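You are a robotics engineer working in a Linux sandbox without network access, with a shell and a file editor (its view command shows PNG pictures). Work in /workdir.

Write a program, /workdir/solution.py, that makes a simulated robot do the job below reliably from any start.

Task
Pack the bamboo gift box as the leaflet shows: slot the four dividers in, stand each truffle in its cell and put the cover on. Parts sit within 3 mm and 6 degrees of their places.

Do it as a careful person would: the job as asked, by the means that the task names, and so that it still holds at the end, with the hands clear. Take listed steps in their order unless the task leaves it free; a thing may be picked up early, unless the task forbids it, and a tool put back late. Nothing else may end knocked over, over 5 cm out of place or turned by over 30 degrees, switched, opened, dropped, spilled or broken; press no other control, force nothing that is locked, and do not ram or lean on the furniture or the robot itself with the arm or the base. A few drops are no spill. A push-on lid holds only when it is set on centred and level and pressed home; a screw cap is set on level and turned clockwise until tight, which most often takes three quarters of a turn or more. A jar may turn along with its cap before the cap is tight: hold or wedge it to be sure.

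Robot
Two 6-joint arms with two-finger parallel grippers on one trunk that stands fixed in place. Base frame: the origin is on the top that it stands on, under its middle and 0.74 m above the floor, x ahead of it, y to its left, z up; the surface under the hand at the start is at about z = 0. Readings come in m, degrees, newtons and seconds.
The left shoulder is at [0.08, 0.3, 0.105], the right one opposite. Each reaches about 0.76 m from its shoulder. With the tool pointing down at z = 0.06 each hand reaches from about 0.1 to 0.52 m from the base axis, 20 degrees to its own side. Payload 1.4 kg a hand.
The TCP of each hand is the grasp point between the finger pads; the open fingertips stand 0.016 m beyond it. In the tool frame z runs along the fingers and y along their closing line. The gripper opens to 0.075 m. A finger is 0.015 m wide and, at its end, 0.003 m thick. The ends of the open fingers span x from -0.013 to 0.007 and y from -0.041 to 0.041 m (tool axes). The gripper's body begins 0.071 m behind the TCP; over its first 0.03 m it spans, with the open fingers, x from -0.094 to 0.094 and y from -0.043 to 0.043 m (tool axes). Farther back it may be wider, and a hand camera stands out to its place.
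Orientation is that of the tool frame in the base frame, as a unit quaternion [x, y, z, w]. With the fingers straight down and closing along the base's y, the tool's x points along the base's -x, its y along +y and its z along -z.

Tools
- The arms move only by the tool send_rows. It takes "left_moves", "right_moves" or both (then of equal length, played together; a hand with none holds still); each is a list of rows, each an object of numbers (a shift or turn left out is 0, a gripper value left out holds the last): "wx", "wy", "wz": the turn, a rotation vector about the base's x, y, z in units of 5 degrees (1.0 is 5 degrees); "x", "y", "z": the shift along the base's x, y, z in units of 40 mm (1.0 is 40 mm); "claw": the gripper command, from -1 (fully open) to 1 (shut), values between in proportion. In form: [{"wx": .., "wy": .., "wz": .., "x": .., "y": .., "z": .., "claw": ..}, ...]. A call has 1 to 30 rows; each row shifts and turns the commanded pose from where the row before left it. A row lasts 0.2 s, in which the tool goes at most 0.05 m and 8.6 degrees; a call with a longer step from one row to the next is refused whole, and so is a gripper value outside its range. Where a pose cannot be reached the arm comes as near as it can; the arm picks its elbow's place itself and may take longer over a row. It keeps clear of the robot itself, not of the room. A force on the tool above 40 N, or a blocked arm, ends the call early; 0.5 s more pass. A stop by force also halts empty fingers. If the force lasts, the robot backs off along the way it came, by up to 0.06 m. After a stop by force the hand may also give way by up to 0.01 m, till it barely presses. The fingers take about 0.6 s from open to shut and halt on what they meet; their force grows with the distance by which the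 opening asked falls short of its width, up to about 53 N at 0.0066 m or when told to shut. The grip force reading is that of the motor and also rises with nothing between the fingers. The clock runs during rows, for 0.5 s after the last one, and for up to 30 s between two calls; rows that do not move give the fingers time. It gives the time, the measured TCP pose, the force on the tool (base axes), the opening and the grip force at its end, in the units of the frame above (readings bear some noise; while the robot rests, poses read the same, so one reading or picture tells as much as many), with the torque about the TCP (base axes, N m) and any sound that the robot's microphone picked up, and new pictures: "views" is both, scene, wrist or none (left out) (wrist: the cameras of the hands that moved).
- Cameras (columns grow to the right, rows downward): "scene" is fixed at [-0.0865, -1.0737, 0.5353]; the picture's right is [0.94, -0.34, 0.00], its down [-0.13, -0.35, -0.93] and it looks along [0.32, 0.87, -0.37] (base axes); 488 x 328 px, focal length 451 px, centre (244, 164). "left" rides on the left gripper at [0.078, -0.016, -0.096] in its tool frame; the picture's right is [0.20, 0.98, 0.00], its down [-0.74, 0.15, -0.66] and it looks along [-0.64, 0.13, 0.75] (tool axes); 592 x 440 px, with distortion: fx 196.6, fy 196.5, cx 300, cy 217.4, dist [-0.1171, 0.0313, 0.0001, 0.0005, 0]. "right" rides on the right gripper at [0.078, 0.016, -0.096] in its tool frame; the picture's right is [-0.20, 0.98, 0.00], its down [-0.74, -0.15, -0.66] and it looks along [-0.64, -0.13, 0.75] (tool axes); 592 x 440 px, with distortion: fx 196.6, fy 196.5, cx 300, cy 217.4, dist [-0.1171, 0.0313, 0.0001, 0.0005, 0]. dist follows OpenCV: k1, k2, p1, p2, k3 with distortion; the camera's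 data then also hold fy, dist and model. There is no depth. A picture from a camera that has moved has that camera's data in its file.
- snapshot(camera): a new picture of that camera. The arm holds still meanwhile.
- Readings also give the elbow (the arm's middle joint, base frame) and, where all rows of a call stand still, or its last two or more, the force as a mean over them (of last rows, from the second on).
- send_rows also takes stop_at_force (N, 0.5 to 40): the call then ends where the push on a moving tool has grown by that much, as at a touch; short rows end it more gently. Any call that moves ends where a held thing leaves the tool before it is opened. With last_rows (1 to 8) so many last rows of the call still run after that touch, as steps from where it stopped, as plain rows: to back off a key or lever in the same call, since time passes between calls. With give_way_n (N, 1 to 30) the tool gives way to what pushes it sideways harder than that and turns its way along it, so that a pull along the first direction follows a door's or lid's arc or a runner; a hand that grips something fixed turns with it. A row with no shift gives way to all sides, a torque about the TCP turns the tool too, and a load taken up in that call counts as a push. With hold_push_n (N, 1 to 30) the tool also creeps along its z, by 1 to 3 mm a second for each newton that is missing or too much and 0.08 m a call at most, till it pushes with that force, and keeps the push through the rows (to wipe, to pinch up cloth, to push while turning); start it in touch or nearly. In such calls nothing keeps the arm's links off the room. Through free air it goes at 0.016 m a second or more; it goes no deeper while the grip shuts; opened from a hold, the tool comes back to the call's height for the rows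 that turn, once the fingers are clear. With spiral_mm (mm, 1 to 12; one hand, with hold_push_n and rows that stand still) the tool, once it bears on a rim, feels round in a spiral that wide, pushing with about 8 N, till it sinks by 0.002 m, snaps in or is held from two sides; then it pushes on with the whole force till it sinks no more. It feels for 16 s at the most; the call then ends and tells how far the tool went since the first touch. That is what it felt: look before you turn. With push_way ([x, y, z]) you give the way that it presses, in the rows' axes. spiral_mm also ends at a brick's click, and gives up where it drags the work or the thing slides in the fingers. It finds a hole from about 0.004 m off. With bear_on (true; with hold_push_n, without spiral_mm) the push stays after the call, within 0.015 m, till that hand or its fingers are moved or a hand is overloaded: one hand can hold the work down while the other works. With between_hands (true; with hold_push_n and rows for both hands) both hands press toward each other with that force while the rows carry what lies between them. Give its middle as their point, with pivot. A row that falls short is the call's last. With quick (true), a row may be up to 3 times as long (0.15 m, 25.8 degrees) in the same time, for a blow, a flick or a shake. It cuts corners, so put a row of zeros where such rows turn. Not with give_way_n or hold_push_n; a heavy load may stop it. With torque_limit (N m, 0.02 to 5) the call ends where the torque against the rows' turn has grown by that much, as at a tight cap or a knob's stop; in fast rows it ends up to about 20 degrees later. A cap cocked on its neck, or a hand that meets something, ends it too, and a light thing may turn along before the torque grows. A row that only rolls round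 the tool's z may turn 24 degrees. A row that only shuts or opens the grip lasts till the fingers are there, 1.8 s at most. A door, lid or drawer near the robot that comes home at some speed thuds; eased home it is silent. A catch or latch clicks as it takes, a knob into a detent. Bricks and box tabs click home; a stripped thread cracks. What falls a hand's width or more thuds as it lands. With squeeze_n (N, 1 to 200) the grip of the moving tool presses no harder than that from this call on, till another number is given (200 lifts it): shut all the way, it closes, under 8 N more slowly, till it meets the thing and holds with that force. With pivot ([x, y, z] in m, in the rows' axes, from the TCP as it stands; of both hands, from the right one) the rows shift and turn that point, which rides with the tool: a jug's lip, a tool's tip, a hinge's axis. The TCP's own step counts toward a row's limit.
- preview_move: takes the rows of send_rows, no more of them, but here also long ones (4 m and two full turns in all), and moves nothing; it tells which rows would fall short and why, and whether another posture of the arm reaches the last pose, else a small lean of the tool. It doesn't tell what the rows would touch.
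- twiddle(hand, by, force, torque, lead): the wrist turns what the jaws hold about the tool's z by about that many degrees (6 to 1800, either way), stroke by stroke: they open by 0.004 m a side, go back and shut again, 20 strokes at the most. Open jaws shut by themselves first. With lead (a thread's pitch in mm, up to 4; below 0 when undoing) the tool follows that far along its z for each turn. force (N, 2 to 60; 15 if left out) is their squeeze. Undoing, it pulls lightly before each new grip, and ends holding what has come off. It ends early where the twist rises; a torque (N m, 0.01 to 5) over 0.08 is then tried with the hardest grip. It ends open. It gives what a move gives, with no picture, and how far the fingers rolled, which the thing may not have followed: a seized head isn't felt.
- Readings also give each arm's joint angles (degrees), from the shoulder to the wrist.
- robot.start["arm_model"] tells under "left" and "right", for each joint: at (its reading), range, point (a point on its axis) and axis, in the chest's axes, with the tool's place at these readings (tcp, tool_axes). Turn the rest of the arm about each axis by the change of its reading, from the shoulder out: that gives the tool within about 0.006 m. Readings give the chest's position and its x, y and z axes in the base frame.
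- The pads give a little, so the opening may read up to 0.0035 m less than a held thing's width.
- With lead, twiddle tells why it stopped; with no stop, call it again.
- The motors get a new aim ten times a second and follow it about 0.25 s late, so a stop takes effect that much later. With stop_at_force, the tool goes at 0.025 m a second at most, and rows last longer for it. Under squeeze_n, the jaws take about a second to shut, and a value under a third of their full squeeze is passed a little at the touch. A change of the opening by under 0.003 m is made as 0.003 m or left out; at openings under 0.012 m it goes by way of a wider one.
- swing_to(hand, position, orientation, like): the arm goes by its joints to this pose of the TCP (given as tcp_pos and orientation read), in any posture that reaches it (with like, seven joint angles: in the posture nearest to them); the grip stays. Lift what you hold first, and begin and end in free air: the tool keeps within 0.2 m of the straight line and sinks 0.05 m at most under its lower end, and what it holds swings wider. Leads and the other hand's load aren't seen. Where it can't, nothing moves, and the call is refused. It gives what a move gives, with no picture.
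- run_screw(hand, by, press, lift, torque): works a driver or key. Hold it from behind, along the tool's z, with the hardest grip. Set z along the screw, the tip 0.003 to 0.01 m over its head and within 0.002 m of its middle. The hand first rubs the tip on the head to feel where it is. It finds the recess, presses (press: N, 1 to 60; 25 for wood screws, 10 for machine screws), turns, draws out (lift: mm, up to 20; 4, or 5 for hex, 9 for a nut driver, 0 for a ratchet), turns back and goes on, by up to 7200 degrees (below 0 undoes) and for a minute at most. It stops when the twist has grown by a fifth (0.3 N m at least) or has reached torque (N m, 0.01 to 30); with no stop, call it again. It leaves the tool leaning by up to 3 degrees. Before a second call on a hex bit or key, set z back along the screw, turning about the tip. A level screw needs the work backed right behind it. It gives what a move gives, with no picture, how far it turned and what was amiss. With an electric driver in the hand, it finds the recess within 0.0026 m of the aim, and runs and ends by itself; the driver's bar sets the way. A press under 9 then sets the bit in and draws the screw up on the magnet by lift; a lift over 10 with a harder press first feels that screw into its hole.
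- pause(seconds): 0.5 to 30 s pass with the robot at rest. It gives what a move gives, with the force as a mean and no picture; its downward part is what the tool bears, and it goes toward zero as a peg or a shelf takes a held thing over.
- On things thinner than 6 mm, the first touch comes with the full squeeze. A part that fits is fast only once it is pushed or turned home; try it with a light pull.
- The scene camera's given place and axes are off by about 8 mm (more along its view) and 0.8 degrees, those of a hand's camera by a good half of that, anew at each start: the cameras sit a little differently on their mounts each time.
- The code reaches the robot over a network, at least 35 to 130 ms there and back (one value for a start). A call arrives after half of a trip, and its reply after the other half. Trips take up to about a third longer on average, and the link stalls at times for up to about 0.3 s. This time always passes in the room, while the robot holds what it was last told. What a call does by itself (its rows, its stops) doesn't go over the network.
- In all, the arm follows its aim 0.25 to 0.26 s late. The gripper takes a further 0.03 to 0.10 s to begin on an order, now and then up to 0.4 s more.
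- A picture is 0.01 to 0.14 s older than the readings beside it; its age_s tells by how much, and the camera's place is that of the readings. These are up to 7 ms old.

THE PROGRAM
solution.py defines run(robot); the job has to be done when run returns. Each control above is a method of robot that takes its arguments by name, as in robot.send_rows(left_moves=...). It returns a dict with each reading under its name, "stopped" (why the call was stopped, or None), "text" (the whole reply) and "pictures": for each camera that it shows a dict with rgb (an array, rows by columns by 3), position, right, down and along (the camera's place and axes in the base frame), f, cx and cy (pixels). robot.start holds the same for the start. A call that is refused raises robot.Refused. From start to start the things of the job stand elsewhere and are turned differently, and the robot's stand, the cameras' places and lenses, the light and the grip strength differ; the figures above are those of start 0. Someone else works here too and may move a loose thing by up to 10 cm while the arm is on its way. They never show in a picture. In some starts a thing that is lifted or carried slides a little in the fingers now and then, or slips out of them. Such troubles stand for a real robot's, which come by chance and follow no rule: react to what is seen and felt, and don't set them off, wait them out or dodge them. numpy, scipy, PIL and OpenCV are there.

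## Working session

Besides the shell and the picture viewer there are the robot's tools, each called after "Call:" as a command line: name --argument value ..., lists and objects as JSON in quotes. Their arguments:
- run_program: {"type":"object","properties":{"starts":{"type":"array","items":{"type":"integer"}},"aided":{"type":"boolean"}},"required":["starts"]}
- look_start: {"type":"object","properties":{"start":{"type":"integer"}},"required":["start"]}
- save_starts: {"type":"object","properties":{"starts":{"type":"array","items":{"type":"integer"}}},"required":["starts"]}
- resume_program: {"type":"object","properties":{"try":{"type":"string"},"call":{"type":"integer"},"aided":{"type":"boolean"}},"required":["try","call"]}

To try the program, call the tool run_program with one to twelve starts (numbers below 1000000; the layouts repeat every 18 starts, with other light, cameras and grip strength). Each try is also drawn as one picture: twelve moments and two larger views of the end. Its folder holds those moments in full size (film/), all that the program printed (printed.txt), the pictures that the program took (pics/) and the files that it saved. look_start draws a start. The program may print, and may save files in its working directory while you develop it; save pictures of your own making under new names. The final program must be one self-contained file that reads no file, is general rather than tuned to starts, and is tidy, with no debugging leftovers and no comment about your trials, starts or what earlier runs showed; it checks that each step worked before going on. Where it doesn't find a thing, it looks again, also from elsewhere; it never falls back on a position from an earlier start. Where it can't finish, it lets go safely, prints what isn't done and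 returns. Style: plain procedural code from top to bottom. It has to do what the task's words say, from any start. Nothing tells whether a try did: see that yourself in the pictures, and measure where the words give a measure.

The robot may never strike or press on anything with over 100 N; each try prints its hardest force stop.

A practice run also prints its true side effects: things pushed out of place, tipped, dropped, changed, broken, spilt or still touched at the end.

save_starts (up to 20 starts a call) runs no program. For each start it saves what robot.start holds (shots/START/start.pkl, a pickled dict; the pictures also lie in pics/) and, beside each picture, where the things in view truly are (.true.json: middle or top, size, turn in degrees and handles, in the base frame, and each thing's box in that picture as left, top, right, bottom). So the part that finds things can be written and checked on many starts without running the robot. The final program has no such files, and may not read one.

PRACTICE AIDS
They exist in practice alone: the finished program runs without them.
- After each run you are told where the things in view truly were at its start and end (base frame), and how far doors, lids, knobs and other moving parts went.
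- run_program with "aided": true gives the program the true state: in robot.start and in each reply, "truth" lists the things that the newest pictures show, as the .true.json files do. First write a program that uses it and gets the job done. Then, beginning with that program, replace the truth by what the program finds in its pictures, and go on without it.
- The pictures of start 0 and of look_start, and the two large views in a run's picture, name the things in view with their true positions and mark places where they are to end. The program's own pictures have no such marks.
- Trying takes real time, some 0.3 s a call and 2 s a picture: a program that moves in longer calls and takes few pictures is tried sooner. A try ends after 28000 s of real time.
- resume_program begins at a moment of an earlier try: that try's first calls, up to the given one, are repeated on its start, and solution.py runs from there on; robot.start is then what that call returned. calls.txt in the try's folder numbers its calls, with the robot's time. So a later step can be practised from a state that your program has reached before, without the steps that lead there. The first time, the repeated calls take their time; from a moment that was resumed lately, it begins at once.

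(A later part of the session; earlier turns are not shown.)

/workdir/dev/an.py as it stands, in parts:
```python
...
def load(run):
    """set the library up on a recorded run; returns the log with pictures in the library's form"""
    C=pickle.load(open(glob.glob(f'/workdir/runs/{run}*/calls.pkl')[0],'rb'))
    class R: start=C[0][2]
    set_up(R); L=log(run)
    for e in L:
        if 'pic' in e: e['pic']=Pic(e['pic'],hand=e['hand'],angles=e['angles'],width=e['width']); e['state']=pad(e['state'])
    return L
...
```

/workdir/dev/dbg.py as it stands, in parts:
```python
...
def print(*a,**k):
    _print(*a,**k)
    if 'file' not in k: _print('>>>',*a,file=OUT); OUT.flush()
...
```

```bash
cd /workdir/dev && cat p/j_pack.py p/k_cover.py p/m_main.py; cat dbg.py an.py
```

```text
# ---------------------------------------------------------------- the truffles

CELLS = {(i, j): KINDS[abs(i) + abs(j)] for i in (-1, 0, 1) for j in (-1, 0, 1)}
WIDE, NARROW = 41 * MM, 31 * MM
CELL_YAWS = np.array([quarter * 90 + extra for quarter in range(4) for extra in (-15, 0, 15)]) * DEG
YAWS = np.arange(0, 360, 15) * DEG
# Where a truffle's middle lies in the tool's frame when it is taken round its waist, and when it is taken by its top.
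BY_THE_WAIST, BY_THE_TOP = np.array([[-1.5, 0, 13.5], [-1.5, 0, 21.5]]) * MM
# Heights are known to about this much at the box, and to twice as much elsewhere.
SLACK = 2 * MM


def cell_middle(cell):
    return np.array([cell[0] * PITCH, cell[1] * PITCH, FLOOR + HALF_HEIGHT])


def cell_of(truffle):
    return tuple(int(k) for k in np.round(apply(inv(place_of("box")), truffle["middle"])[:2] / PITCH))


def failures_at(truffle):
    return sum(norm(truffle["middle"] - place) < 20 * MM for place in WORLD["failed"])


def list_truffles(pictures):
    """Notes the truffles that are still to be packed, and the places where the table is bare."""
    study(pictures, "slate")
    found = [one for one in spot_truffles(pictures) if cell_of(one) not in WORLD["filled"]]
    found.sort(key=lambda one: 0.25 * failures_at(one) - one["score"])
    wanted = [kind for cell, kind in CELLS.items() if cell not in WORLD["filled"]]
    WORLD["loose"] = [one for kind in KINDS for one in [one for one in found if one["kind"] == kind][:wanted.count(kind)]]
    total = count = 0
    for picture in pictures:
        camera = camera_of(picture)
        colours, good, places = from_above(picture, camera, 0, (0.3, 0), 0.3, 10 * MM)
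        weight = good / norm(places - camera[:3, 3], axis=-1) ** 4
        total, count = total + weight * (colours.mean(-1) > 0.65) * (np.abs(hues(colours)[0]) < 0.15), count + weight
    WORLD["bare"] = places[cv2.erode(total / (count + 1), np.ones((7, 7)), borderValue=0) > 0.5]


def inspect(truffle):
    """Looks steeply down on a truffle, which shows best how it rests, and renews its place and those of its neighbours."""
    for _ in range(3):
        hand, place = nearer_hand(truffle["middle"]), truffle["middle"]
        look_out(hand, np.clip(radius_of(hand, place) + 0.02, 0.16, 0.44), bearing_of(hand, place), 0.1)
        picture, truffle["score"] = look_about(hand), 0
        for one in WORLD["loose"]:
            seen = norm(one["middle"] - place) < 0.08 and see_truffle(picture, one["kind"], one["middle"], 20 * MM)
            if seen and seen["score"] > 1.2:
                one.update(seen)
        if truffle["score"]:
            return
        others = [one["middle"] for one in WORLD["loose"] if one is not truffle]
        strays = [one for one in spot_truffles([picture]) if one["kind"] == truffle["kind"] and one["score"] > 1.2
                  and cell_of(one) not in WORLD["filled"] and all(norm(one["middle"] - other) > 25 * MM for other in others)]
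        if not strays:
            break
        truffle.update(strays[0])
    raise Trouble("a %s truffle isn't where it was" % truffle["kind"])


def holds(leans, yaws, middle=BY_THE_WAIST):
    """Tool poses in a truffle's frame, for each lean and yaw."""
    return np.array([[pointing((0, 0, 0), yaw, lean) @ shift(*-middle) for yaw in yaws] for lean in leans])


def cell_costs(hand, cell, options):
    poses = place_of("box") @ shift(*cell_middle(cell)) @ options.reshape(-1, 4, 4)
    return awkwardness(hand, poses, from_over, NARROW).reshape(options.shape[:2])


def plan_pick(truffle, cell):
    """The hand, its pose, its way there and its opening; if it can be, such that the truffle goes straight to its cell."""
    leans = np.array([-32, -24, -12, 0, 8, 16, 24, 30, 36]) * DEG
    if is_lying(truffle["axis"]):
        leans = np.outer([1, -1], tilt_of(truffle["axis"]) - np.array([36, 28, 20, 0]) * DEG).ravel()
    way, width = (from_over, NARROW) if in_box(truffle["middle"]) else (from_behind, WIDE)
    grasps = along(truffle["axis"], truffle["middle"]) @ np.array([holds(leans, YAWS), holds(leans, YAWS, BY_THE_TOP)])
    costs = np.array([awkwardness(hand, grasps.reshape(-1, 4, 4), way, width, truffle) for hand in HANDS])
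    onward = np.array([cell_costs(hand, cell, holds(leans, CELL_YAWS)).min(1) for hand in HANDS])
    onward = np.minimum(onward, 8) + 10 * ramp(np.abs(leans), 36 * DEG, 120 * DEG)
    costs = costs.reshape(-1, *grasps.shape[:3]) + onward[:, None, :, None]
    costs[:, 1] += 4
    for _ in range(120):
        at = easiest(costs, "take the %s truffle" % truffle["kind"])
        hand, grasp = HANDS[at[0]], grasps[at[1:]]
        if can_get_to(hand, grasp) and can_get_to(hand, way(grasp)):
            return hand, grasp, way, width
        costs[at] = np.inf
    raise Trouble("the robot is in its own way at the %s truffle" % truffle["kind"])


def see_again(hand, truffle, reach):
    """Brings a truffle's place up to date by a new picture, if it shows well there; one in the box goes with the box."""
    if in_box(truffle["middle"]):
        local = apply(inv(place_of("box")), truffle["middle"])
        locate(hand, "box")
        truffle["middle"] = apply(place_of("box"), local)
        return True
    seen = see_truffle(look_about(hand), truffle["kind"], truffle["middle"], reach, truffle["axis"])
    if seen and seen["score"] > 1.1:
        truffle["middle"] = seen["middle"]
    return seen is not None


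def take_gently(hand):
    """The fingers shut in hops of 3 to 4 mm and open by 3 mm; going to and fro, they creep up on a truffle and leave no dent."""
    arm, start = ARMS[hand], 28.4 * MM
    take(hand, "truffle", (20 * MM, 29 * MM), 200, 29 * MM)
    for _ in range(60):
        if arm["width"] < start:
            grip(hand, arm["width"] + 3 * MM)
            continue
        grip(hand, arm["width"] - 2.7 * MM, squeeze_n=1)
        if arm["force"] > 1.5 or arm["width"] < 20.5 * MM:
            break
        start = min(start, arm["width"] + 2.5 * MM)
    check_hold()


def pick_truffle(truffle, cell):
    """Takes the truffle; gives the hand, its lean against the truffle and the truffle's middle in the tool's frame."""
    hand, grasp, way, width = plan_pick(truffle, cell)
    hold = shift(*-truffle["middle"]) @ grasp
    travel(hand, way(way(grasp)))
    grip(hand, width)
    move(hand, eased(hand, shift(z=12 * MM) @ way(grasp)), 3 * MM, 20 * MM)
    sightings = see_again(hand, truffle, 20 * MM)
    for step, reach in ((way(hold), 10 * MM), (hold, 5 * MM)):
        for _ in range(3):
            move(hand, shift(*truffle["middle"]) @ step, MM, 8 * MM)
            sightings += see_again(hand, truffle, reach)
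            if off_by(hand, shift(*truffle["middle"]) @ step) < 2 * MM:
                break
        if not sightings:
            raise Trouble("a %s truffle has moved" % truffle["kind"])
        if off_by(hand, shift(*truffle["middle"]) @ step) > 5 * MM:
            raise Trouble("the %s hand doesn't get to a truffle" % hand)
    held = inv(tool_pose(hand)) @ along(truffle["axis"], truffle["middle"] + (not in_box(truffle["middle"])) * SLACK * UP)
    take_gently(hand)
    move(hand, way(tool_pose(hand)), stride=10 * MM)
    check_hold()
    WORLD["loose"] = [one for one in WORLD["loose"] if one is not truffle]
    return hand, np.arctan2(-held[0, 2], -held[2, 2]), held[:3, 3] * [1, 0, 1]


def see_in_cell(picture, cell):
    """The truffle in a cell, or None, and how far it is from standing in the cell's middle."""
    middle = apply(place_of("box"), cell_middle(cell))
    seen = see_truffle(picture, CELLS[cell], middle, 12 * MM)
    return seen, norm((seen["middle"] - middle)[:2]) if seen and not is_lying(seen["axis"]) else np.inf


def set_in_cell(hand, options, cell):
    """Lowers the truffle till it bears on the floor, again if that is off the cell's middle, and lets it go."""
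    goal = shift(*cell_middle(cell) - SLACK * UP) @ options[easiest(cell_costs(hand, cell, options), "reach the cell")]
    travel(hand, place_of("box") @ goal)
    locate(hand, "box")
    close_in(hand, "box", shift(z=32 * MM) @ goal, 1.5 * MM)
    lead = np.zeros(3)
    for allowed in np.array([1.2, 1.4, 1.6, 1.9, 2.2]) * MM:
        check_hold()
        close_in(hand, "box", shift(*lead + 6 * MM * UP) @ goal, 1.2 * MM, 6 * MM)
        for deeper in (0, MM, 2 * MM):
            move(hand, place_of("box") @ shift(*lead - deeper * UP) @ goal, stride=2 * MM)
            if (tool_pose(hand) - goal)[2, 3] < 1.3 * MM or presses(hand):
                break
        locate(hand, "box")
        miss = (goal - inv(place_of("box")) @ tool_pose(hand))[:3, 3] * [1, 1, 0]
        if norm(miss) < allowed:
            break
        lead += miss / 2
    let_go(hand, NARROW)


def check_cell(hand, cell):
    """Draws the hand out of a cell; a truffle that doesn't stand in its middle is noted as loose again."""
    move(hand, from_over(tool_pose(hand)), stride=8 * MM)
    seen, off = see_in_cell(locate(hand, "box"), cell)
    if not seen:
        raise Trouble("a %s truffle isn't to be seen in its cell" % CELLS[cell])
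    if off < min(1.9 + 0.2 * failures_at(seen), 2.4) * MM:
        WORLD["filled"].add(cell)
    else:
        WORLD["failed"].append(seen["middle"])
        WORLD["loose"].append(seen)


def set_aside(hand, kind, lean, middle):
    """Sets the truffle on the bare table where both hands can get at it, as nearly upright as the hand can lean."""
    spots = WORLD["bare"] + HALF_HEIGHT * UP
    far = np.maximum(*[radius_of(one, spots) for one in HANDS])
    spots = spots[np.argsort(10 * ramp(far, 0.4, 0.6) + 5 * ramp(room_at(spots), 80 * MM, 25 * MM) + 3 * ramp(spots[:, 0], 0.2, 0.1))]
    reachable = np.clip(lean, -33 * DEG, 38 * DEG)
    for spot in spots[:200:10]:
        poses = shift(*spot + 5 * MM * ramp(abs(lean - reachable), 0, 20 * DEG) * UP) @ holds([reachable], YAWS, middle)[0]
        costs = awkwardness(hand, poses, from_over, WIDE)
        pose = poses[costs.argmin()]
        if np.isfinite(costs.min()) and can_get_to(hand, pose):
            travel(hand, pose)
            move(hand, from_over(pose), 2 * MM, 20 * MM)
            look_about(hand)
            check_hold()
            move(hand, pose, stride=5 * MM)
            let_go(hand, WIDE)
            move(hand, eased(hand, from_behind(tool_pose(hand))), stride=10 * MM)
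            WORLD["loose"].append(dict(kind=kind, middle=spot, axis=UP))
            return
    raise Trouble("there is no room to set a truffle down")


def check_cells():
    """Looks at all the cells with each hand; where neither shows a truffle in place, the cell counts as open again."""
    offs = []
    for hand in HANDS:
        picture = visit(hand, "box")
        offs.append([see_in_cell(picture, cell)[1] for cell in CELLS])
    WORLD["filled"] = {cell for cell, off in zip(CELLS, np.min(offs, 0)) if off < 2.6 * MM}


def put_truffle():
    """Brings one truffle to its cell, or to a place from which it can get there."""
    if not WORLD["loose"]:
        list_truffles(survey("left") + survey("right") + [visit("right", "box")])
    if not WORLD["loose"]:
        raise Trouble("no more truffles are to be found")
    truffle = min(WORLD["loose"], key=lambda one: (not in_box(one["middle"]), failures_at(one), "score" in one, one["middle"][1]))
    try:
        inspect(truffle)
        cell = min((cell for cell, kind in CELLS.items() if kind == truffle["kind"] and cell not in WORLD["filled"]),
                   key=lambda cell: (cell != cell_of(truffle), radius_of("right", apply(place_of("box"), cell_middle(cell)))))
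        hand, lean, middle = pick_truffle(truffle, cell)
        options = holds([lean], CELL_YAWS, middle)
        if cell_costs(hand, cell, options).min() < 9:
            insist(lambda: set_in_cell(hand, options, cell), hand)
            check_cell(hand, cell)
        else:
            set_aside(hand, truffle["kind"], lean, middle)
    except Trouble:
        if failures_at(truffle) or not any(one is truffle and one.get("score") for one in WORLD["loose"]):
            WORLD["loose"] = []
        WORLD["failed"].append(truffle["middle"])
        raise
    if len(WORLD["filled"]) == len(CELLS):
        check_cells()
# ---------------------------------------------------------------- the cover
# The cover's frame lies in the middle of its lower edge.

KNOB_GRIP, CARRY = 46 * MM, 0.125
COVER_CORNERS = np.array([(x, y, 0) for x in (-84, 84) for y in (-84, 84)]) * MM


def seats_for(hold):
    return np.array([shift(z=FLOOR, yaw=quarter * np.pi / 2) @ hold for quarter in range(4)])


def seat_costs(hand, hold):
    return awkwardness(hand, place_of("box") @ seats_for(hold), lambda poses: shift(z=45 * MM) @ poses, 30 * MM, "cover")


def see_cover(picture, guess):
    """The cover's pose in the camera's frame near a guess, or None."""
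    pivot = adjoint(shift(z=KNOB_GRIP + 5 * MM))
    for scale in (1, 3):
        spread = pivot @ np.diag(scale * np.r_[[3 * MM] * 3, 3 * DEG, 3 * DEG, 5 * DEG]) ** 2 @ pivot.T
        seen, support, _ = track(picture, guess, COVER, spread)
        if support > 0.45:
            return seen
    return None


def held_cover(picture, hold):
    """The tool's pose in the frame of the cover that it holds."""
    check_hold()
    eye = ARMS[picture["hand"]]["eye"]
    seen = see_cover(picture, inv(hold @ eye))
    if seen is None:
        raise Trouble("the cover isn't to be seen in the hand")
    return inv(eye @ seen)


def cover_on_box(hand):
    """The cover's pose in the frame of the box, or None if it isn't there."""
    picture = visit(hand, "box")
    box = expect(picture, "box")[0]
    seen = see_cover(picture, box @ shift(z=FLOOR))
    return None if seen is None or (inv(box) @ seen)[2, 3] < 0 else inv(box) @ seen


def lift_cover(hand, name, rest):
    """Takes the cover by its knob from where it rests in that thing's frame, and gives the tool's pose in its frame."""
    options = np.array([pointing((0, 0, KNOB_GRIP), yaw, lean * DEG) @ shift(z=-16 * MM)
                        for lean in (0, 10, 18, 24, 30, 36) for yaw in YAWS])
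    costs = awkwardness(hand, place_of(name) @ rest @ options, from_behind, WIDE, "cover", rest[2, 3] + COVER_TOP)
    costs = [cost + seat_costs(hand, hold).min() if np.isfinite(cost) else cost for cost, hold in zip(costs, options)]
    hold = options[easiest(costs, "carry the cover to the box")]
    travel(hand, place_of(name) @ rest @ from_behind(hold), 0.11)
    grip(hand, WIDE)
    close_in(hand, name, rest @ from_behind(hold), 2 * MM)
    close_in(hand, name, rest @ hold, 1.2 * MM, 6 * MM)
    take(hand, "cover", (8 * MM, 26 * MM), 25)
    check_hold()
    level = raised(tool_pose(hand), CARRY)
    rise(hand, CARRY)
    if name == "cover":
        move(hand, eased(hand, drawn_in(hand, level)), stride=25 * MM)
    return held_cover(look(hand), hold)


def lower_cover(hand, hold):
    """Lowers the cover that the hand holds over the walls of the box, watching that no corner stays behind."""
    quarter, = easiest(seat_costs(hand, hold), "reach the box with the cover")
    travel(hand, place_of("box") @ seats_for(hold)[quarter], CARRY)
    hold = held_cover(locate(hand, "box"), hold)
    for height, within in ((45, 2), (30, 1), (22, 0.7), (14, 1), (7, 2), (-0.5, 3)):
        picture = close_in(hand, "box", shift(z=height * MM) @ seats_for(hold)[quarter], within * MM, 6 * MM)
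        hold = held_cover(picture, hold)
        if height < 20 and apply(tool_pose(hand) @ inv(hold), COVER_CORNERS)[:, 2].max() > FLOOR + (height + 5) * MM:
            raise Trouble("the cover doesn't go down over the box")


def put_cover():
    """Puts the cover on, or sees that it is home; one that rides on the walls is lifted and put on afresh."""
    hand = nearer_hand(place_of("cover")[:3, 3])
    rest = cover_on_box(hand) if WORLD["cover"] == "on" else None
    if rest is None:
        visit(hand, "cover")
        hold = lift_cover(hand, "cover", np.eye(4))
    elif apply(rest, COVER_CORNERS)[:, 2].max() > FLOOR + 7 * MM:
        hold = lift_cover(hand, "box", rest)
    else:
        WORLD["cover"] = "home"
        return
    WORLD["cover"] = "on"
    insist(lambda: lower_cover(hand, hold), hand, CARRY)
    let_go(hand, WIDE)
    move(hand, eased(hand, from_behind(tool_pose(hand))), stride=10 * MM)
    rise(hand, CARRY)
# ---------------------------------------------------------------- the job

def look_around():
    """Finds all the things, and learns from them how each arm truly sits."""
    pictures, needed = [], ("box", "stand", "cover")
    for hand in HANDS:
        own = survey(hand)
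        find_fingertips(own)
        for name in needed:
            if (name == "box" or name not in WORLD["found"]) and not study(own, name):
                study(survey(hand), name)
        pictures += own
        WORLD["leaflet"] = leaflet_at(*search("leaflet", pictures)[0][1:])
    for name in needed:
        if name not in WORLD["found"]:
            raise Trouble("the %s is not to be found" % name)
    list_truffles(pictures)


def keep_at(step, done, turns):
    """Repeats a step till its work is done; after trouble it lets go and starts the step afresh."""
    for _ in range(turns):
        try:
            step()
        except Trouble as trouble:
            print("Starting a step afresh, as", trouble)
            give_back()
        if done():
            return
    raise Trouble("a step has failed too often")


def run(robot):
    set_up(robot)
    try:
        look_around()
        keep_at(put_divider, lambda: WORLD["slotted"] == len(STAND_SLOTS), 10)
        keep_at(put_truffle, lambda: len(WORLD["filled"]) == len(CELLS), 40)
        keep_at(put_cover, lambda: WORLD["cover"] == "home", 6)
    except (Trouble, robot.Refused) as trouble:
        print("Giving up, as", trouble)
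    try:
        give_back()
        for hand in HANDS:
            park(hand)
    except (Trouble, robot.Refused) as trouble:
        print("The hands aren't drawn back, as", trouble)
    if WORLD["cover"] == "home":
        print("The box is packed.")
    else:
        print("Not done: %d of the dividers, %d of the truffles and the cover."
              % (len(STAND_SLOTS) - WORLD["slotted"], len(CELLS) - len(WORLD["filled"])))
import pickle, time
np.set_printoptions(precision=1, suppress=True, linewidth=200)
LOG=[]
def show(x):
    x=np.asarray(x); x=untwist(x) if x.ndim==2 else x
    return np.r_[x[:3]*1e3,x[3:]/DEG].round(1)
def keep(tag,hand,picture,**k):
    LOG.append(dict(tag=tag,hand=hand,pic={**{a:b for a,b in picture.items() if a not in('image','mask','rgb')},'png':cv2.imencode('.png',picture['rgb'][:335],[cv2.IMWRITE_PNG_COMPRESSION,1])[1].tobytes()},cam=links(hand)[7],tool=tool_pose(hand),width=ARMS[hand]['width'],truth=WORLD['truth'],angles=ARMS[hand]['angles'].copy(),time=WORLD['reply']['time_s'],call=len(CALLS)-1,world={a:__import__('copy').deepcopy(WORLD.get(a)) for a in('waiting','slotted','filled','loose','taken','leaflet','spread')},**k))
CALLS=[]
class Tap:
    def __init__(s,r): s.r=r; s.start=r.start; s.Refused=r.Refused; WORLD['truth']=r.start.get('truth'); CALLS.append(('start',{},r.start))
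    def __getattr__(s,n):
        def f(**k):
            try: a=getattr(s.r,n)(**k)
            except s.r.Refused as e: CALLS.append((n,k,str(e))); raise
            if a.get('truth'): WORLD['truth']=a['truth']
            b=dict(a)
            if 'pictures' in b: b['pictures']={c:{x:y for x,y in p.items() if x!='rgb'} for c,p in b['pictures'].items()}
            CALLS.append((n,k,b)); return a
        return f
def save():
    for k in range(0,len(LOG),50): pickle.dump(LOG[k:k+50],open('log%02d.pkl'%(k//50),'wb'))
    pickle.dump(CALLS,open('calls.pkl','wb'))
def truths(name=None):
    for r in (WORLD['truth'],WORLD['robot'].start['truth']):
        a=[t for t in r if name is None or name in t['name']]
        if a: return a
def spy():
    G=globals(); tr,lk,mv=track,look,move
    def track2(picture,guess,blocks,spread):
        r=tr(picture,guess,blocks,spread); OUT.write(f"   track n{len(blocks)} pic{picture.get('id')} sup {r[1]:.2f} innov {show(inv(guess)@r[0])}\n"); return r
    def look2(hand):
        p=lk(hand); p['id']=len(LOG); import sys; keep(sys._getframe(1).f_code.co_name+'<'+sys._getframe(2).f_code.co_name+'<'+sys._getframe(3).f_code.co_name,hand,p,state=WORLD['state'].copy(),eye=ARMS[hand]['eye']); return p
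    def move2(hand,goal,*a,**k):
        n=len(CALLS); ok=mv(hand,goal,*a,**k); r=WORLD['reply']; import sys
        OUT.write(f"t{r['time_s']} c{len(CALLS)-1} {sys._getframe(1).f_code.co_name} {hand} x{len(CALLS)-n} to {goal[:3,3]*1e3} miss {show(inv(tool_pose(hand))@goal)} F{r[hand+'_wrist_force']} w{r[hand+'_grip_width']*1e3:.1f}/{r[hand+'_gripper_force']} {r['stopped'] or ''} {'OOR' if 'out of reach' in r['text'] else ''}\n"); OUT.flush(); return ok
    st=see_truffle
    def see2(picture,kind,near,*a,**k):
        r=st(picture,kind,near,*a,**k); import sys; who=sys._getframe(1).f_code.co_name
        if who!='spot_truffles':
            OUT.write(f"   {who} {kind} pic{picture.get('id')} "+(f"{r['middle']*1e3} d{(r['middle']-near)*1e3} tilt {tilt_of(r['axis'])/DEG:.0f} s{r['score']:.2f}" if r else 'None')+'\n')
            LOG[picture['id']].setdefault('seen',[]).append((who,kind,near,r))
        return r
    gr=grip
    def grip2(hand,width,**k):
        gr(hand,width,**k); OUT.write(f"t{WORLD['reply']['time_s']} c{len(CALLS)-1} grip {hand} {width*1e3:.0f} -> {ARMS[hand]['width']*1e3:.1f} force {WORLD['reply'][hand+'_gripper_force']}\n")
    sc,lg=see_in_cell,let_go
    def lg2(hand,width):
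        import sys; f=sys._getframe(1)
        if f.f_code.co_name=='set_in_cell':
            v=f.f_locals; OUT.write(f"   release {hand} {v['cell']} tool-goal {(inv(place_of('box'))@tool_pose(hand)-v['goal'])[:3,3]*1e3} allowed {v['allowed']*1e3:.1f} xaxis {v['goal'][:3,0].round(2)} true {true_off(v['cell'])}\n")
        lg(hand,width)
    def sc2(picture,cell):
        r=sc(picture,cell); OUT.write(f"   in_cell {cell} pic{picture.get('id')} off {r[1]*1e3:.1f} {(apply(inv(place_of('box')),r[0]['middle'])-cell_middle(cell))*1e3 if r[0] else None} true {true_off(cell)}\n"); return r
    sr,hs,cb=strip_rise,held_strip,cover_on_box
    def sr2(picture,seat):
        r=sr(picture,seat); OUT.write(f"   strip_rise pic{picture.get('id')} {r*1e3}\n"); LOG[picture['id']]['seat']=seat; return r
    def hs2(picture,hold):
        r=hs(picture,hold); OUT.write(f"   held_strip pic{picture.get('id')} {show(r@inv(hold))}\n"); return r
    def cb2(hand):
        r=cb(hand); OUT.write(f"   cover_on_box {None if r is None else show(r)}\n"); return r
    G.update(let_go=lg2,see_in_cell=sc2,strip_rise=sr2,held_strip=hs2,cover_on_box=cb2)
    G.update(track=track2,look=look2,move=move2,see_truffle=see2,grip=grip2)
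OUT=open('trace.txt','w')
def say(*a): print(*a); print('>>>',*a,file=OUT); OUT.flush()
def tpose(t):
    return shift(*t['centre'],t['yaw']*DEG)
def verdict(): print('done',WORLD['slotted'],len(WORLD['filled']),WORLD.get('cover'),'calls',len(CALLS),'pics',len(LOG),'cpu',round(time.process_time()))
_print=print
def print(*a,**k):
    _print(*a,**k)
    if 'file' not in k: _print('>>>',*a,file=OUT); OUT.flush()
def say(*a): print(*a)

def true_off(cell):
    T=WORLD['truth']
    if not T: return None
    b=[t for t in T if 'gift' in t['name']]; u=[t for t in T if 'truffle' in t['name']]
    if not b or not u: return None
    yaw=b[0]['yaw']*DEG; yaw=yaw_of(place_of('box'))+wrap(yaw-yaw_of(place_of('box')),np.pi/2)
    B=shift(*b[0]['centre'][:2],0,yaw); d=[apply(inv(B),t['centre'])-cell_middle(cell) for t in u]; k=np.argmin(norm(d,axis=1))
    return f"{d[k]*1e3} tilt {u[k].get('tilt')}"
import sys,pickle,glob; sys.path.insert(0,'/workdir/dev')
from mont import mont
import numpy as np
np.set_printoptions(precision=1, suppress=True, linewidth=200)
for f in sorted(glob.glob('/workdir/dev/p/[a-y]_*.py')): exec(compile(open(f).read(),f,'exec'))
def log(run): return [e for f in sorted(glob.glob(glob.glob(f'/workdir/runs/{run}*')[0]+'/log*.pkl')) for e in pickle.load(open(f,'rb'))]
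def show(x):
    x=np.asarray(x); x=untwist(x) if x.ndim==2 else x
    return np.r_[x[:3]*1e3,x[3:]/DEG].round(1)
def crop(im,uv,r):
    u,v=np.round(uv).astype(int); return cv2.copyMakeBorder(im,200,200,200,200,0)[max(v+200-r,0):v+200+r,max(u+200-r,0):u+200+r]
class Pic(dict):
    def __missing__(s,k):
        if k=='rgb':
            im=cv2.imdecode(np.frombuffer(s['png'],np.uint8),1); return np.vstack([im,np.zeros((440-len(im),)+im.shape[1:],np.uint8)])
        if k=='image':
            if len(Pic.live)>20: Pic.live.pop(0).pop('image',None)
            m=s.get('mask'); prepare(s); Pic.live.append(s)
            if m is not None: s['mask']=m
            return s['image']
        if k=='mask': mask_hand(s); return s['mask']
        raise KeyError(k)
Pic.live=[]
def pad(x): return np.r_[x,np.zeros(SIZE-len(x))]
def load(run):
    """set the library up on a recorded run; returns the log with pictures in the library's form"""
    C=pickle.load(open(glob.glob(f'/workdir/runs/{run}*/calls.pkl')[0],'rb'))
    class R: start=C[0][2]
    set_up(R); L=log(run)
    for e in L:
        if 'pic' in e: e['pic']=Pic(e['pic'],hand=e['hand'],angles=e['angles'],width=e['width']); e['state']=pad(e['state'])
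    return L
def masked(p,sc=1):
    im=(255*(p['rgb']/255.)**.7).astype(np.uint8); m=p['mask'].astype(np.uint8); im[m!=cv2.erode(m,np.ones((3,3)))]=(0,255,0); return im
def scatter(x,y,c=None,W=240,H=200,xr=None,yr=None,t=''):
    im=np.full((H,W,3),255,np.uint8); xr=xr or (min(x),max(x)); yr=yr or (min(y),max(y))
    f=lambda a,b:(int((a-xr[0])/(xr[1]-xr[0])*(W-10)+5),int(H-5-(b-yr[0])/(yr[1]-yr[0])*(H-10)))
    cv2.line(im,f(xr[0],0),f(xr[1],0),(150,)*3); cv2.line(im,f(0,yr[0]),f(0,yr[1]),(150,)*3); im[0]=im[:,0]=0
    for i,(a,b) in enumerate(zip(x,y)): k=i/len(x) if c is None else c[i]; cv2.circle(im,f(a,b),2,(int(255*k),0,int(255*(1-k))),-1)
    cv2.putText(im,t+' y%.2f..%.2f'%yr,(30,12),0,.4,(0,0,0)); return im
def restore(e):
    WORLD.update(e['world']); WORLD['state']=e['state']; ARMS[e['hand']]['eye']=e['eye']; WORLD['found']={'box','slate','stand','cover'}; p=e['pic']
    for name in ("box", "slate"):
        if shown(p, name) > 0.35:
            loosen(name, 0.3 * MM, 0.1 * DEG); sight(p, name)
    return p
def overlay(p,near,rs):
    patch=patch_at(p,near); im=cv2.resize(np.clip(patch['colours']**.6*220,0,255).astype(np.uint8),None,fx=2,fy=2)
    for r,c in zip(rs,((0,255,0),(255,0,0),(0,0,255))):
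        if r:
            for q in list(contour(patch,r['middle'],r['axis'])[0])+[in_patch(patch,r['middle']+DOT*r['axis'])]: cv2.circle(im,tuple((q*2+.5).round().astype(int).tolist()),1,c,-1)
    return im
def draw(im,p,pose,name,c):
    b=np.array(solids(name)); px=visible_edges(p,pose,b,outline(b))[1]
    for q in px: cv2.circle(im,tuple(q.round().astype(int).tolist()),0,c,-1)
def restore0(e):
    WORLD.update(e['world']); WORLD['state']=e['state']; ARMS[e['hand']]['eye']=e['eye']; WORLD['found']={'box','slate','stand','cover'}; return e['pic']
```

```bash
cd /workdir; ls runs | tail -20; cat dev/e8.py; cat dev/score.py; grep -n 'pic[0-9] \|pic1[0-9] ' runs/040_start9/trace.txt | head -70; cat runs/040_start9/printed.txt
```

```text
036_start2
036_start22
036_start3
036_start4
036_start6
036_start7
036_start8
037_start3
038_start3
038_start4
039_start0
039_start1
039_start2
039_start5
040_start10
040_start11
040_start6
040_start7
040_start8
040_start9
run0=run
def run(robot):
    spy()
    try: run0(Tap(robot))
    finally: save()
    verdict()
import sys,pickle,glob,re,numpy as np
for d in sorted(sum((glob.glob(f'/workdir/runs/{a}*') for a in sys.argv[1:]),[])):
    if not glob.glob(d+'/calls.pkl'): continue
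    C=pickle.load(open(d+'/calls.pkl','rb')); T=open(d+'/trace.txt').read(); offs={}
    for n,k,r in C:
        t=None if isinstance(r,str) else r.get('truth')
        b=[x for x in t or [] if 'gift' in x['name']]
        if not b: continue
        a=np.radians((b[0]['yaw']+45)%90-45); R=np.array([[np.cos(a),np.sin(a)],[-np.sin(a),np.cos(a)]])
        for x in t:
            if 'truffle' in x['name']:
                p=R@(np.array(x['centre'][:2])-b[0]['centre'][:2])*1e3; c=np.round(p/49)
                if abs(c).max()<2: offs[tuple(c)]=np.linalg.norm(p-49*c)
    g=[float(m) for m in re.findall(r'grip \w+ \d+ -> 2\d\.\d force ([\d.]+)',T) if float(m)<15]
    w=[float(m) for m in re.findall(r' w2[3-9]\.\d/([\d.]+)',T) if 0.3<float(m)<15]
    F=[np.linalg.norm(eval(m)) for m in re.findall(r' F(\[.*?\])',T)]
    print(d.split('/')[-1],'worst',np.sort(list(offs.values()))[::-1][:3].round(1),'n',len(offs),'releases',T.count('release'),'asides',len(re.findall(r'set_aside',T))//3,'gripmax',max(g+[0]),'hold',min(w+[9]),max(w+[0]),'Fmax %.0f'%max(F),'OOR',T.count('OOR'),'None',len(re.findall(r'(see_again|inspect|see_in_cell) \w+ pic\d+ None',T)),'lowsup',len(re.findall(r'sup 0\.[0-4]',T)),'x5',T.count(' x5 '))
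10:   track n13 pic5 sup 0.76 innov [  8.3 -10.2 -11.9   0.7   3.9  -1.1]
11:   track n13 pic5 sup 0.76 innov [-0.  0. -0.  0.  0. -0.]
12:   track n13 pic4 sup 0.93 innov [ 7.4 -0.1  0.8  0.1 -0.3 -0. ]
13:   track n13 pic3 sup 0.76 innov [ 1.2  0.2  1.3 -0.  -0.3  0.1]
14:   track n13 pic2 sup 0.85 innov [ 3.5  1.9  1.3  0.1 -0.3  0.5]
15:   track n7 pic5 sup 0.87 innov [ 0.6  2.4  1.4 -0.   0.2  0.8]
16:   track n7 pic4 sup 0.92 innov [-0.4  0.2  0.2  0.1  0.1  0.1]
17:   track n4 pic0 sup 0.93 innov [ 0.6  0.2  0.5  0.3  0.2 -0.7]
27:   track n13 pic9 sup 0.72 innov [-7.9 19.1 -8.  -2.6 -0.1 -1. ]
28:   track n13 pic9 sup 0.72 innov [-0.  -0.1  0.1 -0.1 -0.  -0. ]
29:   track n1 pic2 sup 1.00 innov [ 1.5 -2.1  0.1 -0.   0.   1. ]
30:   track n1 pic11 sup 0.91 innov [-3.3 -3.9  1.4  0.2 -0.1  0. ]
31:   track n1 pic8 sup 0.68 innov [  2.5 -11.7   1.2   0.   -0.2  -0.2]
32:   track n1 pic12 sup 1.00 innov [ 0.5  5.2  7.1  1.9 -1.   1.5]
33:   track n1 pic9 sup 0.44 innov [ 0.  -5.7  0.2 -0.3  0.1 -0.2]
34:   track n1 pic10 sup 0.71 innov [  3.6 -11.7  -1.2   0.    0.6  -0.4]
37:   track n7 pic14 sup 0.86 innov [-0.4 -0.9  0.4 -0.1  0.1  0. ]
41:   track n7 pic15 sup 0.88 innov [-1.7  0.9 -0.3  0.1 -0.1  0.5]
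43:   track n7 pic16 sup 0.85 innov [-1.5  0.3 -0.3  0.  -0.1  0.6]
48:   track n13 pic17 sup 0.87 innov [-1.4  0.4  2.  -0.3  0.4  0.1]
50:   track n13 pic18 sup 0.85 innov [ 0.   1.2  0.5 -0.1  0.2 -0.1]
51:   held_strip pic18 [ 0.  -0.4  0.   0.   0.   0.2]
53:   track n13 pic19 sup 0.85 innov [ 0.4 -0.4 -0.2 -0.1  0.1 -0.1]
Trying again, as the box is not to be seen
Trying again, as the box is not to be seen
Starting a step afresh, as the box is not to be seen
Starting a step afresh, as the left hand doesn't get to a truffle
Starting a step afresh, as a pink truffle has moved
Trying again, as the box is not to be seen
Trying again, as the box is not to be seen
Starting a step afresh, as the box is not to be seen
Starting a step afresh, as a white truffle isn't where it was
Starting a step afresh, as the right hand doesn't get to a truffle
Trying again, as the box is not to be seen
Starting a step afresh, as the right hand doesn't get to a truffle
Starting a step afresh, as the right hand doesn't get to a truffle
Trying again, as the box is not to be seen
Giving up, as row 1 steps farther than a row can; nothing moved
The hands aren't drawn back, as row 1 steps farther than a row can; nothing moved
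Not done: 0 of the dividers, 1 of the truffles and the cover.
done 4 8 off calls 1481 pics 409 cpu 434
```

```bash
cd /workdir; cat tmp/t4.py; python tmp/t4.py 040_start9 9 8 10 12; python - <<'E'
import pickle
C=pickle.load(open('/workdir/runs/040_start9/calls.pkl','rb'))
for t in C[0][2]['truth']: print(t['name'],t['centre'],t.get('yaw'))
E
```

```text
exec(open('/workdir/dev/an.py').read())
L=load(sys.argv[1]); ims=[]
for k in map(int,sys.argv[2:]):
    e=L[k]; p=restore0(e)
    if k<14: restore0(L[14]); ARMS[e['hand']]['eye']=[x for x in L if x['hand']==e['hand']][-1]['eye']
    im=masked(p)[:335].copy()
    for name in ('box','slate'):
        g,s=expect(p,name); S=s@WORLD['spread']@s.T; draw(im,p,g,name,(255,0,0))
        if shown(p,name)<.2: continue
        r=track(p,g,solids(name),2*S+np.diag([6*MM]*3+[2*DEG]*3)**2); draw(im,p,r[0],name,(0,0,255)); print(k,name,'sig',show(np.sqrt(np.diag(S))),'%.2f'%r[1],show(inv(g)@r[0]))
    ims.append(im)
while len(ims)%2: ims.append(ims[0]*0)
cv2.imwrite('/workdir/tmp/m.png',np.vstack([np.hstack(ims[i:i+2]) for i in range(0,len(ims),2)])[...,::-1])
9 box sig [1.2 1.3 1.1 0.3 0.3 0.3] 0.71 [-0.2  2.4  1.5 -0.  -0.3  0.1]
9 slate sig [1.3 1.2 1.3 0.3 0.3 0.3] 1.00 [ 0.7 -2.4 -3.9  3.2  1.6  1.1]
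8 box sig [1.8 1.6 1.8 0.3 0.3 0.3] 0.84 [-7.7 -9.  13.3  3.  -0.3  1.9]
8 slate sig [1.4 1.4 1.2 0.3 0.3 0.3] 1.00 [-1.4 -2.2  1.1  2.3 -0.6  1. ]
10 slate sig [1.1 0.5 1.2 0.3 0.3 0.2] 1.00 [ 1.4 -1.2 -2.6  2.6  1.   1. ]
12 slate sig [1.5 1.5 1.5 0.3 0.3 0.2] 1.00 [ 1.   3.  -0.6  0.3 -0.8  1.1]
```

View /workdir/tmp/m.png

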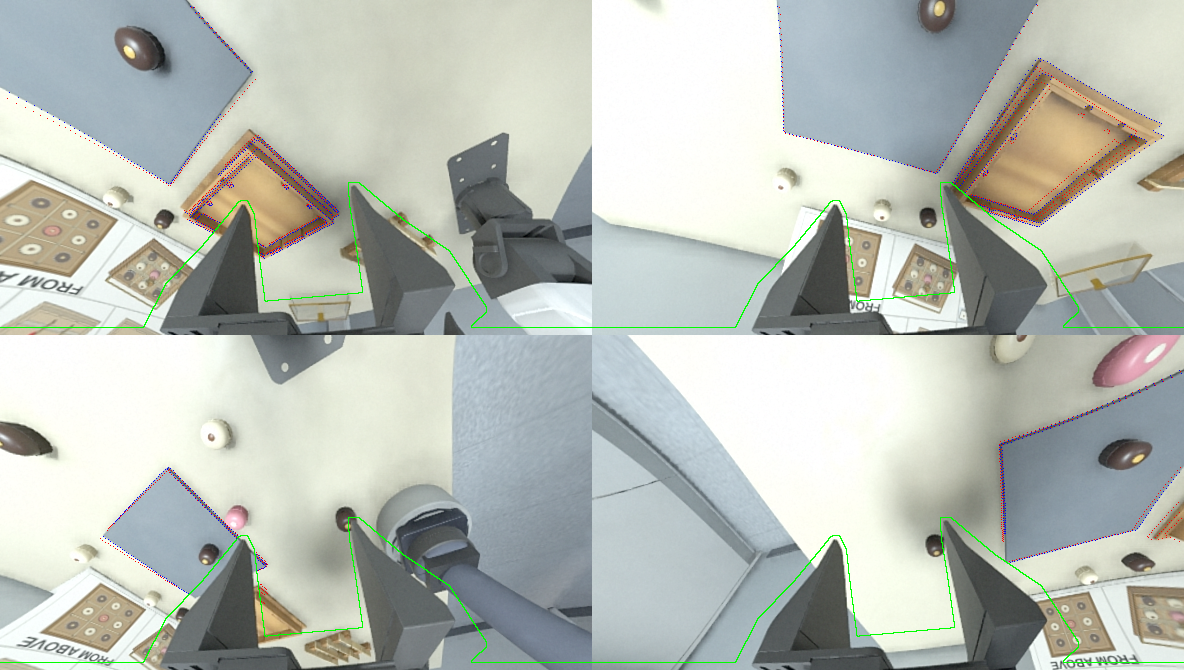

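```bash
cd /workdir; python - <<'E'
import re,glob,numpy as np
for d in sorted(glob.glob('runs/03[89]*')+glob.glob('runs/040*')):
    T=open(d+'/trace.txt').read()
    m=re.findall(r'track n(\d+) pic(\d+) sup ([\d.]+) innov \[(.*?)\]',T)
    box=np.array([float(s) for n,p,s,i in m if int(n)>=13]); sl=np.array([float(s) for n,p,s,i in m if int(n)==1])
    big=[(n,p,s,' '.join(i.split())) for n,p,s,i in m if int(p)>13 and n not in('4',) and (np.abs(np.array(i.split(),float))>[6,6,4,1.5,1.5,3]).any()]
    print(d,len(box),np.percentile(box,[5,15,25,50]).round(2),len(sl),np.percentile(sl,[5,15,50]).round(2),len(big),big[:4] if 'start9' not in d else '')
E
```

```text
runs/038_start3 140 [0.55 0.66 0.71 0.77] 38 [0.65 0.76 0.99] 1 [('7', '15', '0.86', '-6.5 2.5 0.8 0.1 0.2 0.2')]
runs/038_start4 149 [0.5  0.64 0.71 0.77] 25 [0.7  0.83 1.  ] 0 []
runs/039_start0 137 [0.59 0.71 0.73 0.77] 29 [0.71 0.76 0.98] 0 []
runs/039_start1 126 [0.58 0.67 0.74 0.77] 30 [0.73 0.85 1.  ] 1 [('7', '14', '0.91', '-4.9 -8.5 0.4 -0.4 0.3 0.2')]
runs/039_start2 154 [0.61 0.68 0.7  0.74] 32 [0.73 0.86 0.95] 0 []
runs/039_start5 119 [0.58 0.62 0.66 0.74] 32 [0.77 0.77 0.92] 1 [('7', '15', '0.91', '2.4 8.3 -0.5 -0.1 0.1 -0.2')]
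runs/040_start10 128 [0.58 0.68 0.7  0.77] 37 [0.74 0.81 0.93] 0 []
runs/040_start11 155 [0.53 0.64 0.7  0.77] 30 [0.76 0.91 0.96] 0 []
runs/040_start6 161 [0.59 0.67 0.7  0.76] 41 [0.82 0.9  0.96] 0 []
runs/040_start7 121 [0.51 0.68 0.7  0.77] 37 [0.87 0.89 0.96] 0 []
runs/040_start8 150 [0.64 0.7  0.74 0.79] 37 [0.53 0.62 0.94] 4 [('17', '55', '0.62', '-9. -10.8 4.9 -0.7 -2.7 -1.5'), ('17', '61', '0.88', '17.9 2.5 -0.1 -0.3 0. 1.'), ('17', '79', '0.68', '-7. -1.6 -1.8 -0.3 0.3 0.1'), ('1', '75', '0.51', '-8.9 0.1 -4. 0.1 0.7 0.2')]
runs/040_start9 275 [0.28 0.46 0.54 0.74] 87 [0.49 0.66 0.96] 38 
```

```bash
cd /workdir; cat runs/040_start8/printed.txt; grep -n 'track' runs/040_start8/trace.txt | head -22; awk '/pic52 /,/pic66 /' runs/040_start8/trace.txt | cut -c1-190 | head -90
```

```text
Starting a step afresh, as the truffle isn't between the fingers
The box is packed.
done 4 9 home calls 879 pics 235 cpu 235
10:   track n13 pic5 sup 0.82 innov [ 1.5 -4.9 -2.1  0.3 -0.6 -1.6]
11:   track n13 pic1 sup 0.78 innov [-2.6 -2.2  0.6 -0.2  0.2 -0. ]
12:   track n13 pic5 sup 0.85 innov [ 0.   0.2 -0.  -0.   0.  -0. ]
13:   track n13 pic3 sup 0.79 innov [ 1.9 -8.6  0.1 -0.1  0.  -0. ]
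14:   track n7 pic5 sup 0.92 innov [-0.3  3.2  1.1  0.   0.1 -3.2]
15:   track n7 pic4 sup 0.92 innov [-0.9  0.5  0.3  0.   0.1  0. ]
16:   track n4 pic1 sup 0.77 innov [ 0.9  1.4 -0.5 -0.1  0.1 -0.3]
17:   track n4 pic1 sup 0.77 innov [-0.2  0.4  0.1  0.1  0.1  0. ]
27:   track n13 pic9 sup 0.70 innov [ 7.  22.6  7.8  8.4  2.5 -5.2]
28:   track n1 pic2 sup 0.95 innov [ 3.4 -2.8  0.4 -0.  -0.   0.1]
29:   track n1 pic8 sup 0.78 innov [-18.6  -3.5   9.5  -0.7   1.8  -0.5]
30:   track n1 pic9 sup 0.54 innov [ 1.1 -0.1  1.4 -0.1 -0.2 -0.4]
31:   track n1 pic1 sup 0.93 innov [ 1.8  3.2 -2.9  0.4  0.1  0.4]
32:   track n1 pic11 sup 0.94 innov [ 12.2 -14.4  -1.5  -1.7  -1.2  -0.6]
33:   track n1 pic12 sup 1.00 innov [14.6 -1.9 -7.2 -1.4  0.4 -1.6]
36:   track n7 pic14 sup 0.92 innov [-0.3 -0.9  0.8 -0.   0.1 -0.1]
40:   track n7 pic15 sup 0.94 innov [ 3.8 -3.1  1.   0.1 -0.5 -0.2]
42:   track n7 pic16 sup 0.93 innov [-0.2 -0.6  0.2  0.  -0.2  0.2]
44:   track n7 pic17 sup 0.94 innov [-0.1  0.7 -0.   0.  -0.1 -0.1]
49:   track n13 pic18 sup 0.87 innov [-1.1 -1.   0.3 -0.1  0.2 -0.2]
51:   track n13 pic19 sup 0.86 innov [ 0.2  0.6 -0.1  0.1  0.1  0.1]
53:   track n13 pic20 sup 0.84 innov [0.5 0.4 0.  0.  0.1 0. ]
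   track n1 pic52 sup 0.97 innov [-1.2  1.3 -0.1 -0.2  0.3  0.2]
   see_again dark pic52 [ 368.4 -234.3   14. ] d[1.  0.3 0. ] tilt 0 s2.00
t310.8 c214 pick_truffle right x1 to [ 367.  -234.7   62.5] miss [ 0.   0.7 -0.7  0.  -0.1 -0.2] F[-1.9, -1.1, 1.3] w41.0/0.0  
   track n1 pic53 sup 0.93 innov [-1.4  1.1  1.   0.   0.2  0.3]
   see_again dark pic53 [ 368.3 -234.4   14. ] d[-0.1 -0.   0. ] tilt 0 s2.00
t314.9 c218 pick_truffle right x3 to [ 366.8 -234.7   27.5] miss [-0.9 -0.4  0.4 -0.2 -0.1  0.3] F[-0.7, -0.7, 3.5] w41.0/0.1  
   track n1 pic54 sup 0.75 innov [-1.4  0.6  1.6  0.  -0.   0.3]
   see_again dark pic54 [ 369.5 -234.5   14. ] d[ 1.3 -0.1  0. ] tilt 0 s1.81
t316.2 c220 grip right 29 -> 29.0 force 0.5
t317.5 c221 grip right 26 -> 26.4 force 1.2
t318.7 c222 grip right 29 -> 29.3 force 0.2
t319.5 c223 grip right 27 -> 25.7 force 2.1
t321.1 c224 pick_truffle right x1 to [ 367.1 -235.8   61.4] miss [-0.4 -0.  -1.2  0.1 -0.2  0. ] F[0.4, 0.2, -2.0] w25.7/1.7  
t322.3 c225 rise right x1 to [ 366.6 -235.9   90. ] miss [ 1.2  1.2 -1.2 -0.1  0.1 -0.1] F[-0.2, 0.3, -3.5] w25.7/1.6  
t328.7 c226 swing right x1 to [273.8 144.9  90. ] miss [ 2.7  1.7 -0.4 -0.1  0.2 -0.1] F[-3.3, -8.1, -3.6] w25.7/1.1  
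   track n17 pic55 sup 0.62 innov [ -9.  -10.8   4.9  -0.7  -2.7  -1.5]
t332.7 c230 close_in right x3 to [255.4 140.3  62.8] miss [ 0.1 -1.  -1.3  0.1  0.1  0.1] F[-2.7, -7.3, -2.4] w25.7/1.5  
   track n17 pic56 sup 0.70 innov [-0.8 -1.4  1.3 -0.2 -0.5  0.1]
t337.1 c234 close_in right x3 to [253.  142.   36.8] miss [-0.2 -0.9 -1.6  0.2 -0.3  0.1] F[2.1, 6.2, 0.4] w25.7/1.9  
   track n17 pic57 sup 0.70 innov [-0.  -1.3  1.6  0.1 -0.3  0.2]
t339.7 c237 close_in right x2 to [253.2 143.1  36.8] miss [-0.2  1.1 -0.1 -0.2 -0.2 -0.1] F[2.7, 6.0, 0.6] w25.7/1.7  
   track n17 pic58 sup 0.72 innov [ 0.1  0.5  1.2  0.2 -0.1  0. ]
t341.6 c239 set_in_cell right x1 to [252.9 143.9  30.8] miss [ 0.2 -0.2 -0.1  0.  -0.2  0. ] F[-1.2, -2.4, -0.2] w25.7/1.4  
   track n17 pic59 sup 0.71 innov [-0.3 -0.3  0.2  0.1 -0.  -0. ]
   release right (-1, -1) tool-goal [0.1 0.4 0.8] allowed 1.2 xaxis [ 1. -0.  0.] true [8.5 0.8 6. ] tilt 1
t343.2 c241 grip right 31 -> 30.7 force 0.1
t344.8 c242 check_cell right x1 to [252.8 144.1  59.3] miss [ 0.1 -0.4  1.6  0.2 -0.2  0. ] F[-0.1, -2.3, -1.6] w30.7/0.0  
   track n17 pic60 sup 0.74 innov [-0.   0.2  1.   0.  -0.1 -0.1]
   see_in_cell dark pic60 [257.3 146.7  22. ] d[9.3 2.  0. ] tilt 0 s1.78
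   in_cell (-1, -1) pic60 off 9.5 [9.2 2.6 0. ] true [9.4 2.9 0. ] tilt 0
t346.8 c244 rise right x1 to [250.9 143.9  90. ] miss [ 0.  -2.9  2.1 -0.1 -0.1 -0.1] F[-2.7, -6.8, -3.4] w30.7/0.0  
t356.0 c246 swing right x2 to [ 220.9 -491.5  120. ] miss [ 2.9  1.5  2.  -0.4  0.2  0.2] F[2.3, -2.3, 1.2] w30.7/0.1  
t359.8 c247 swing left x1 to [273.1 134.5 100. ] miss [ 1.9  0.1  1.8 -0.4  0.2  0.7] F[-3.7, 2.5, -2.1] w15.1/0.1  
   track n17 pic61 sup 0.88 innov [17.9  2.5 -0.1 -0.3  0.   1. ]
   track n1 pic61 sup 0.94 innov [-0.5  0.2 -0.4  0.1  0.  -0.1]
   inspect dark pic61 [273.9 147.   22. ] d[16.6  0.3  0. ] tilt 0 s1.91
t364.5 c251 swing left x1 to [270.5 147.   91.2] miss [-0.7  0.2  0.5 -0.3 -0.3 -0.3] F[3.0, -2.2, 1.4] w15.1/0.1  
t365.5 c252 grip left 31 -> 31.2 force 0.0
t366.5 c253 pick_truffle left x1 to [270.5 147.   75.2] miss [ 0.4  1.8  1.6  0.  -0.  -0.1] F[0.8, -0.8, 0.9] w31.2/0.0  
   track n17 pic62 sup 0.84 innov [ 0.2  1.1  0.  -0.2 -0.1  0.4]
t369.2 c256 pick_truffle left x2 to [270.6 147.4  63.2] miss [-0.8  0.2 -0.4  0.  -0.   0. ] F[2.5, -1.8, 0.9] w31.2/0.1  
   track n17 pic63 sup 0.84 innov [ 0.4  1.   0.3 -0.2 -0.1  0.2]
t375.4 c262 pick_truffle left x5 to [270.9 147.8  35.2] miss [-0.1 -0.3 -0.2  0.2 -0.2 -0. ] F[-1.5, 1.6, -1.2] w31.2/0.1  
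   track n17 pic64 sup 0.83 innov [-0.5 -0.5  0.1 -0.2 -0.1 -0.1]
t377.1 c264 grip left 29 -> 28.3 force 0.0
t378.8 c265 grip left 31 -> 31.2 force 0.0
t379.6 c266 grip left 28 -> 28.3 force 0.0
t380.9 c267 grip left 31 -> 31.2 force 0.0
t382.1 c268 grip left 28 -> 28.3 force 0.1
t382.9 c269 grip left 31 -> 31.2 force 0.1
t384.2 c270 grip left 28 -> 28.3 force 0.1
t385.0 c271 grip left 31 -> 31.2 force 0.1
t386.2 c272 grip left 28 -> 28.3 force 0.0
t387.0 c273 grip left 31 -> 31.2 force 0.1
t388.3 c274 grip left 28 -> 28.3 force 0.0
t389.5 c275 grip left 31 -> 31.2 force 0.0
t390.3 c276 grip left 28 -> 28.3 force 0.0
t391.1 c277 grip left 31 -> 31.2 force 0.1
t392.4 c278 grip left 28 -> 28.3 force 0.0
t393.6 c279 grip left 31 -> 31.2 force 0.0
t394.4 c280 grip left 28 -> 28.3 force 0.1
t395.7 c281 grip left 31 -> 31.2 force 0.1
t396.9 c282 grip left 28 -> 28.3 force 0.0
t398.2 c283 grip left 31 -> 31.2 force 0.2
t399.0 c284 grip left 28 -> 28.3 force 0.0
t400.2 c285 grip left 31 -> 31.2 force 0.0
t401.5 c286 grip left 28 -> 28.3 force 0.0
t402.3 c287 grip left 31 -> 31.2 force 0.1
t403.6 c288 grip left 28 -> 28.3 force 0.1
t404.8 c289 grip left 31 -> 31.2 force 0.0
t405.6 c290 grip left 28 -> 28.3 force 0.0
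t406.9 c291 grip left 31 -> 31.2 force 0.1
t408.1 c292 grip left 28 -> 28.3 force 0.1
t408.9 c293 grip left 31 -> 31.2 force 0.0
t410.1 c294 grip left 28 -> 28.3 force 0.0
t411.4 c295 grip left 31 -> 31.2 force 0.1
t412.2 c296 grip left 28 -> 28.3 force 0.0
t412.9 c297 grip left 31 -> 31.2 force 0.1
t414.2 c298 grip left 28 -> 28.3 force 0.0
t415.5 c299 grip left 31 -> 31.2 force 0.0
t416.3 c300 grip left 28 -> 28.3 force 0.1
t417.6 c301 grip left 31 -> 31.2 force 0.1
t418.8 c302 grip left 28 -> 28.3 force 0.0
t419.6 c303 grip left 31 -> 31.2 force 0.1
t420.9 c304 grip left 28 -> 28.3 force 0.1
t422.1 c305 grip left 31 -> 31.2 force 0.1
t422.9 c306 grip left 28 -> 28.3 force 0.0
t423.7 c307 grip left 31 -> 31.2 force 0.0
t424.9 c308 grip left 28 -> 28.3 force 0.0
t426.2 c309 grip left 31 -> 31.2 force 0.0
```

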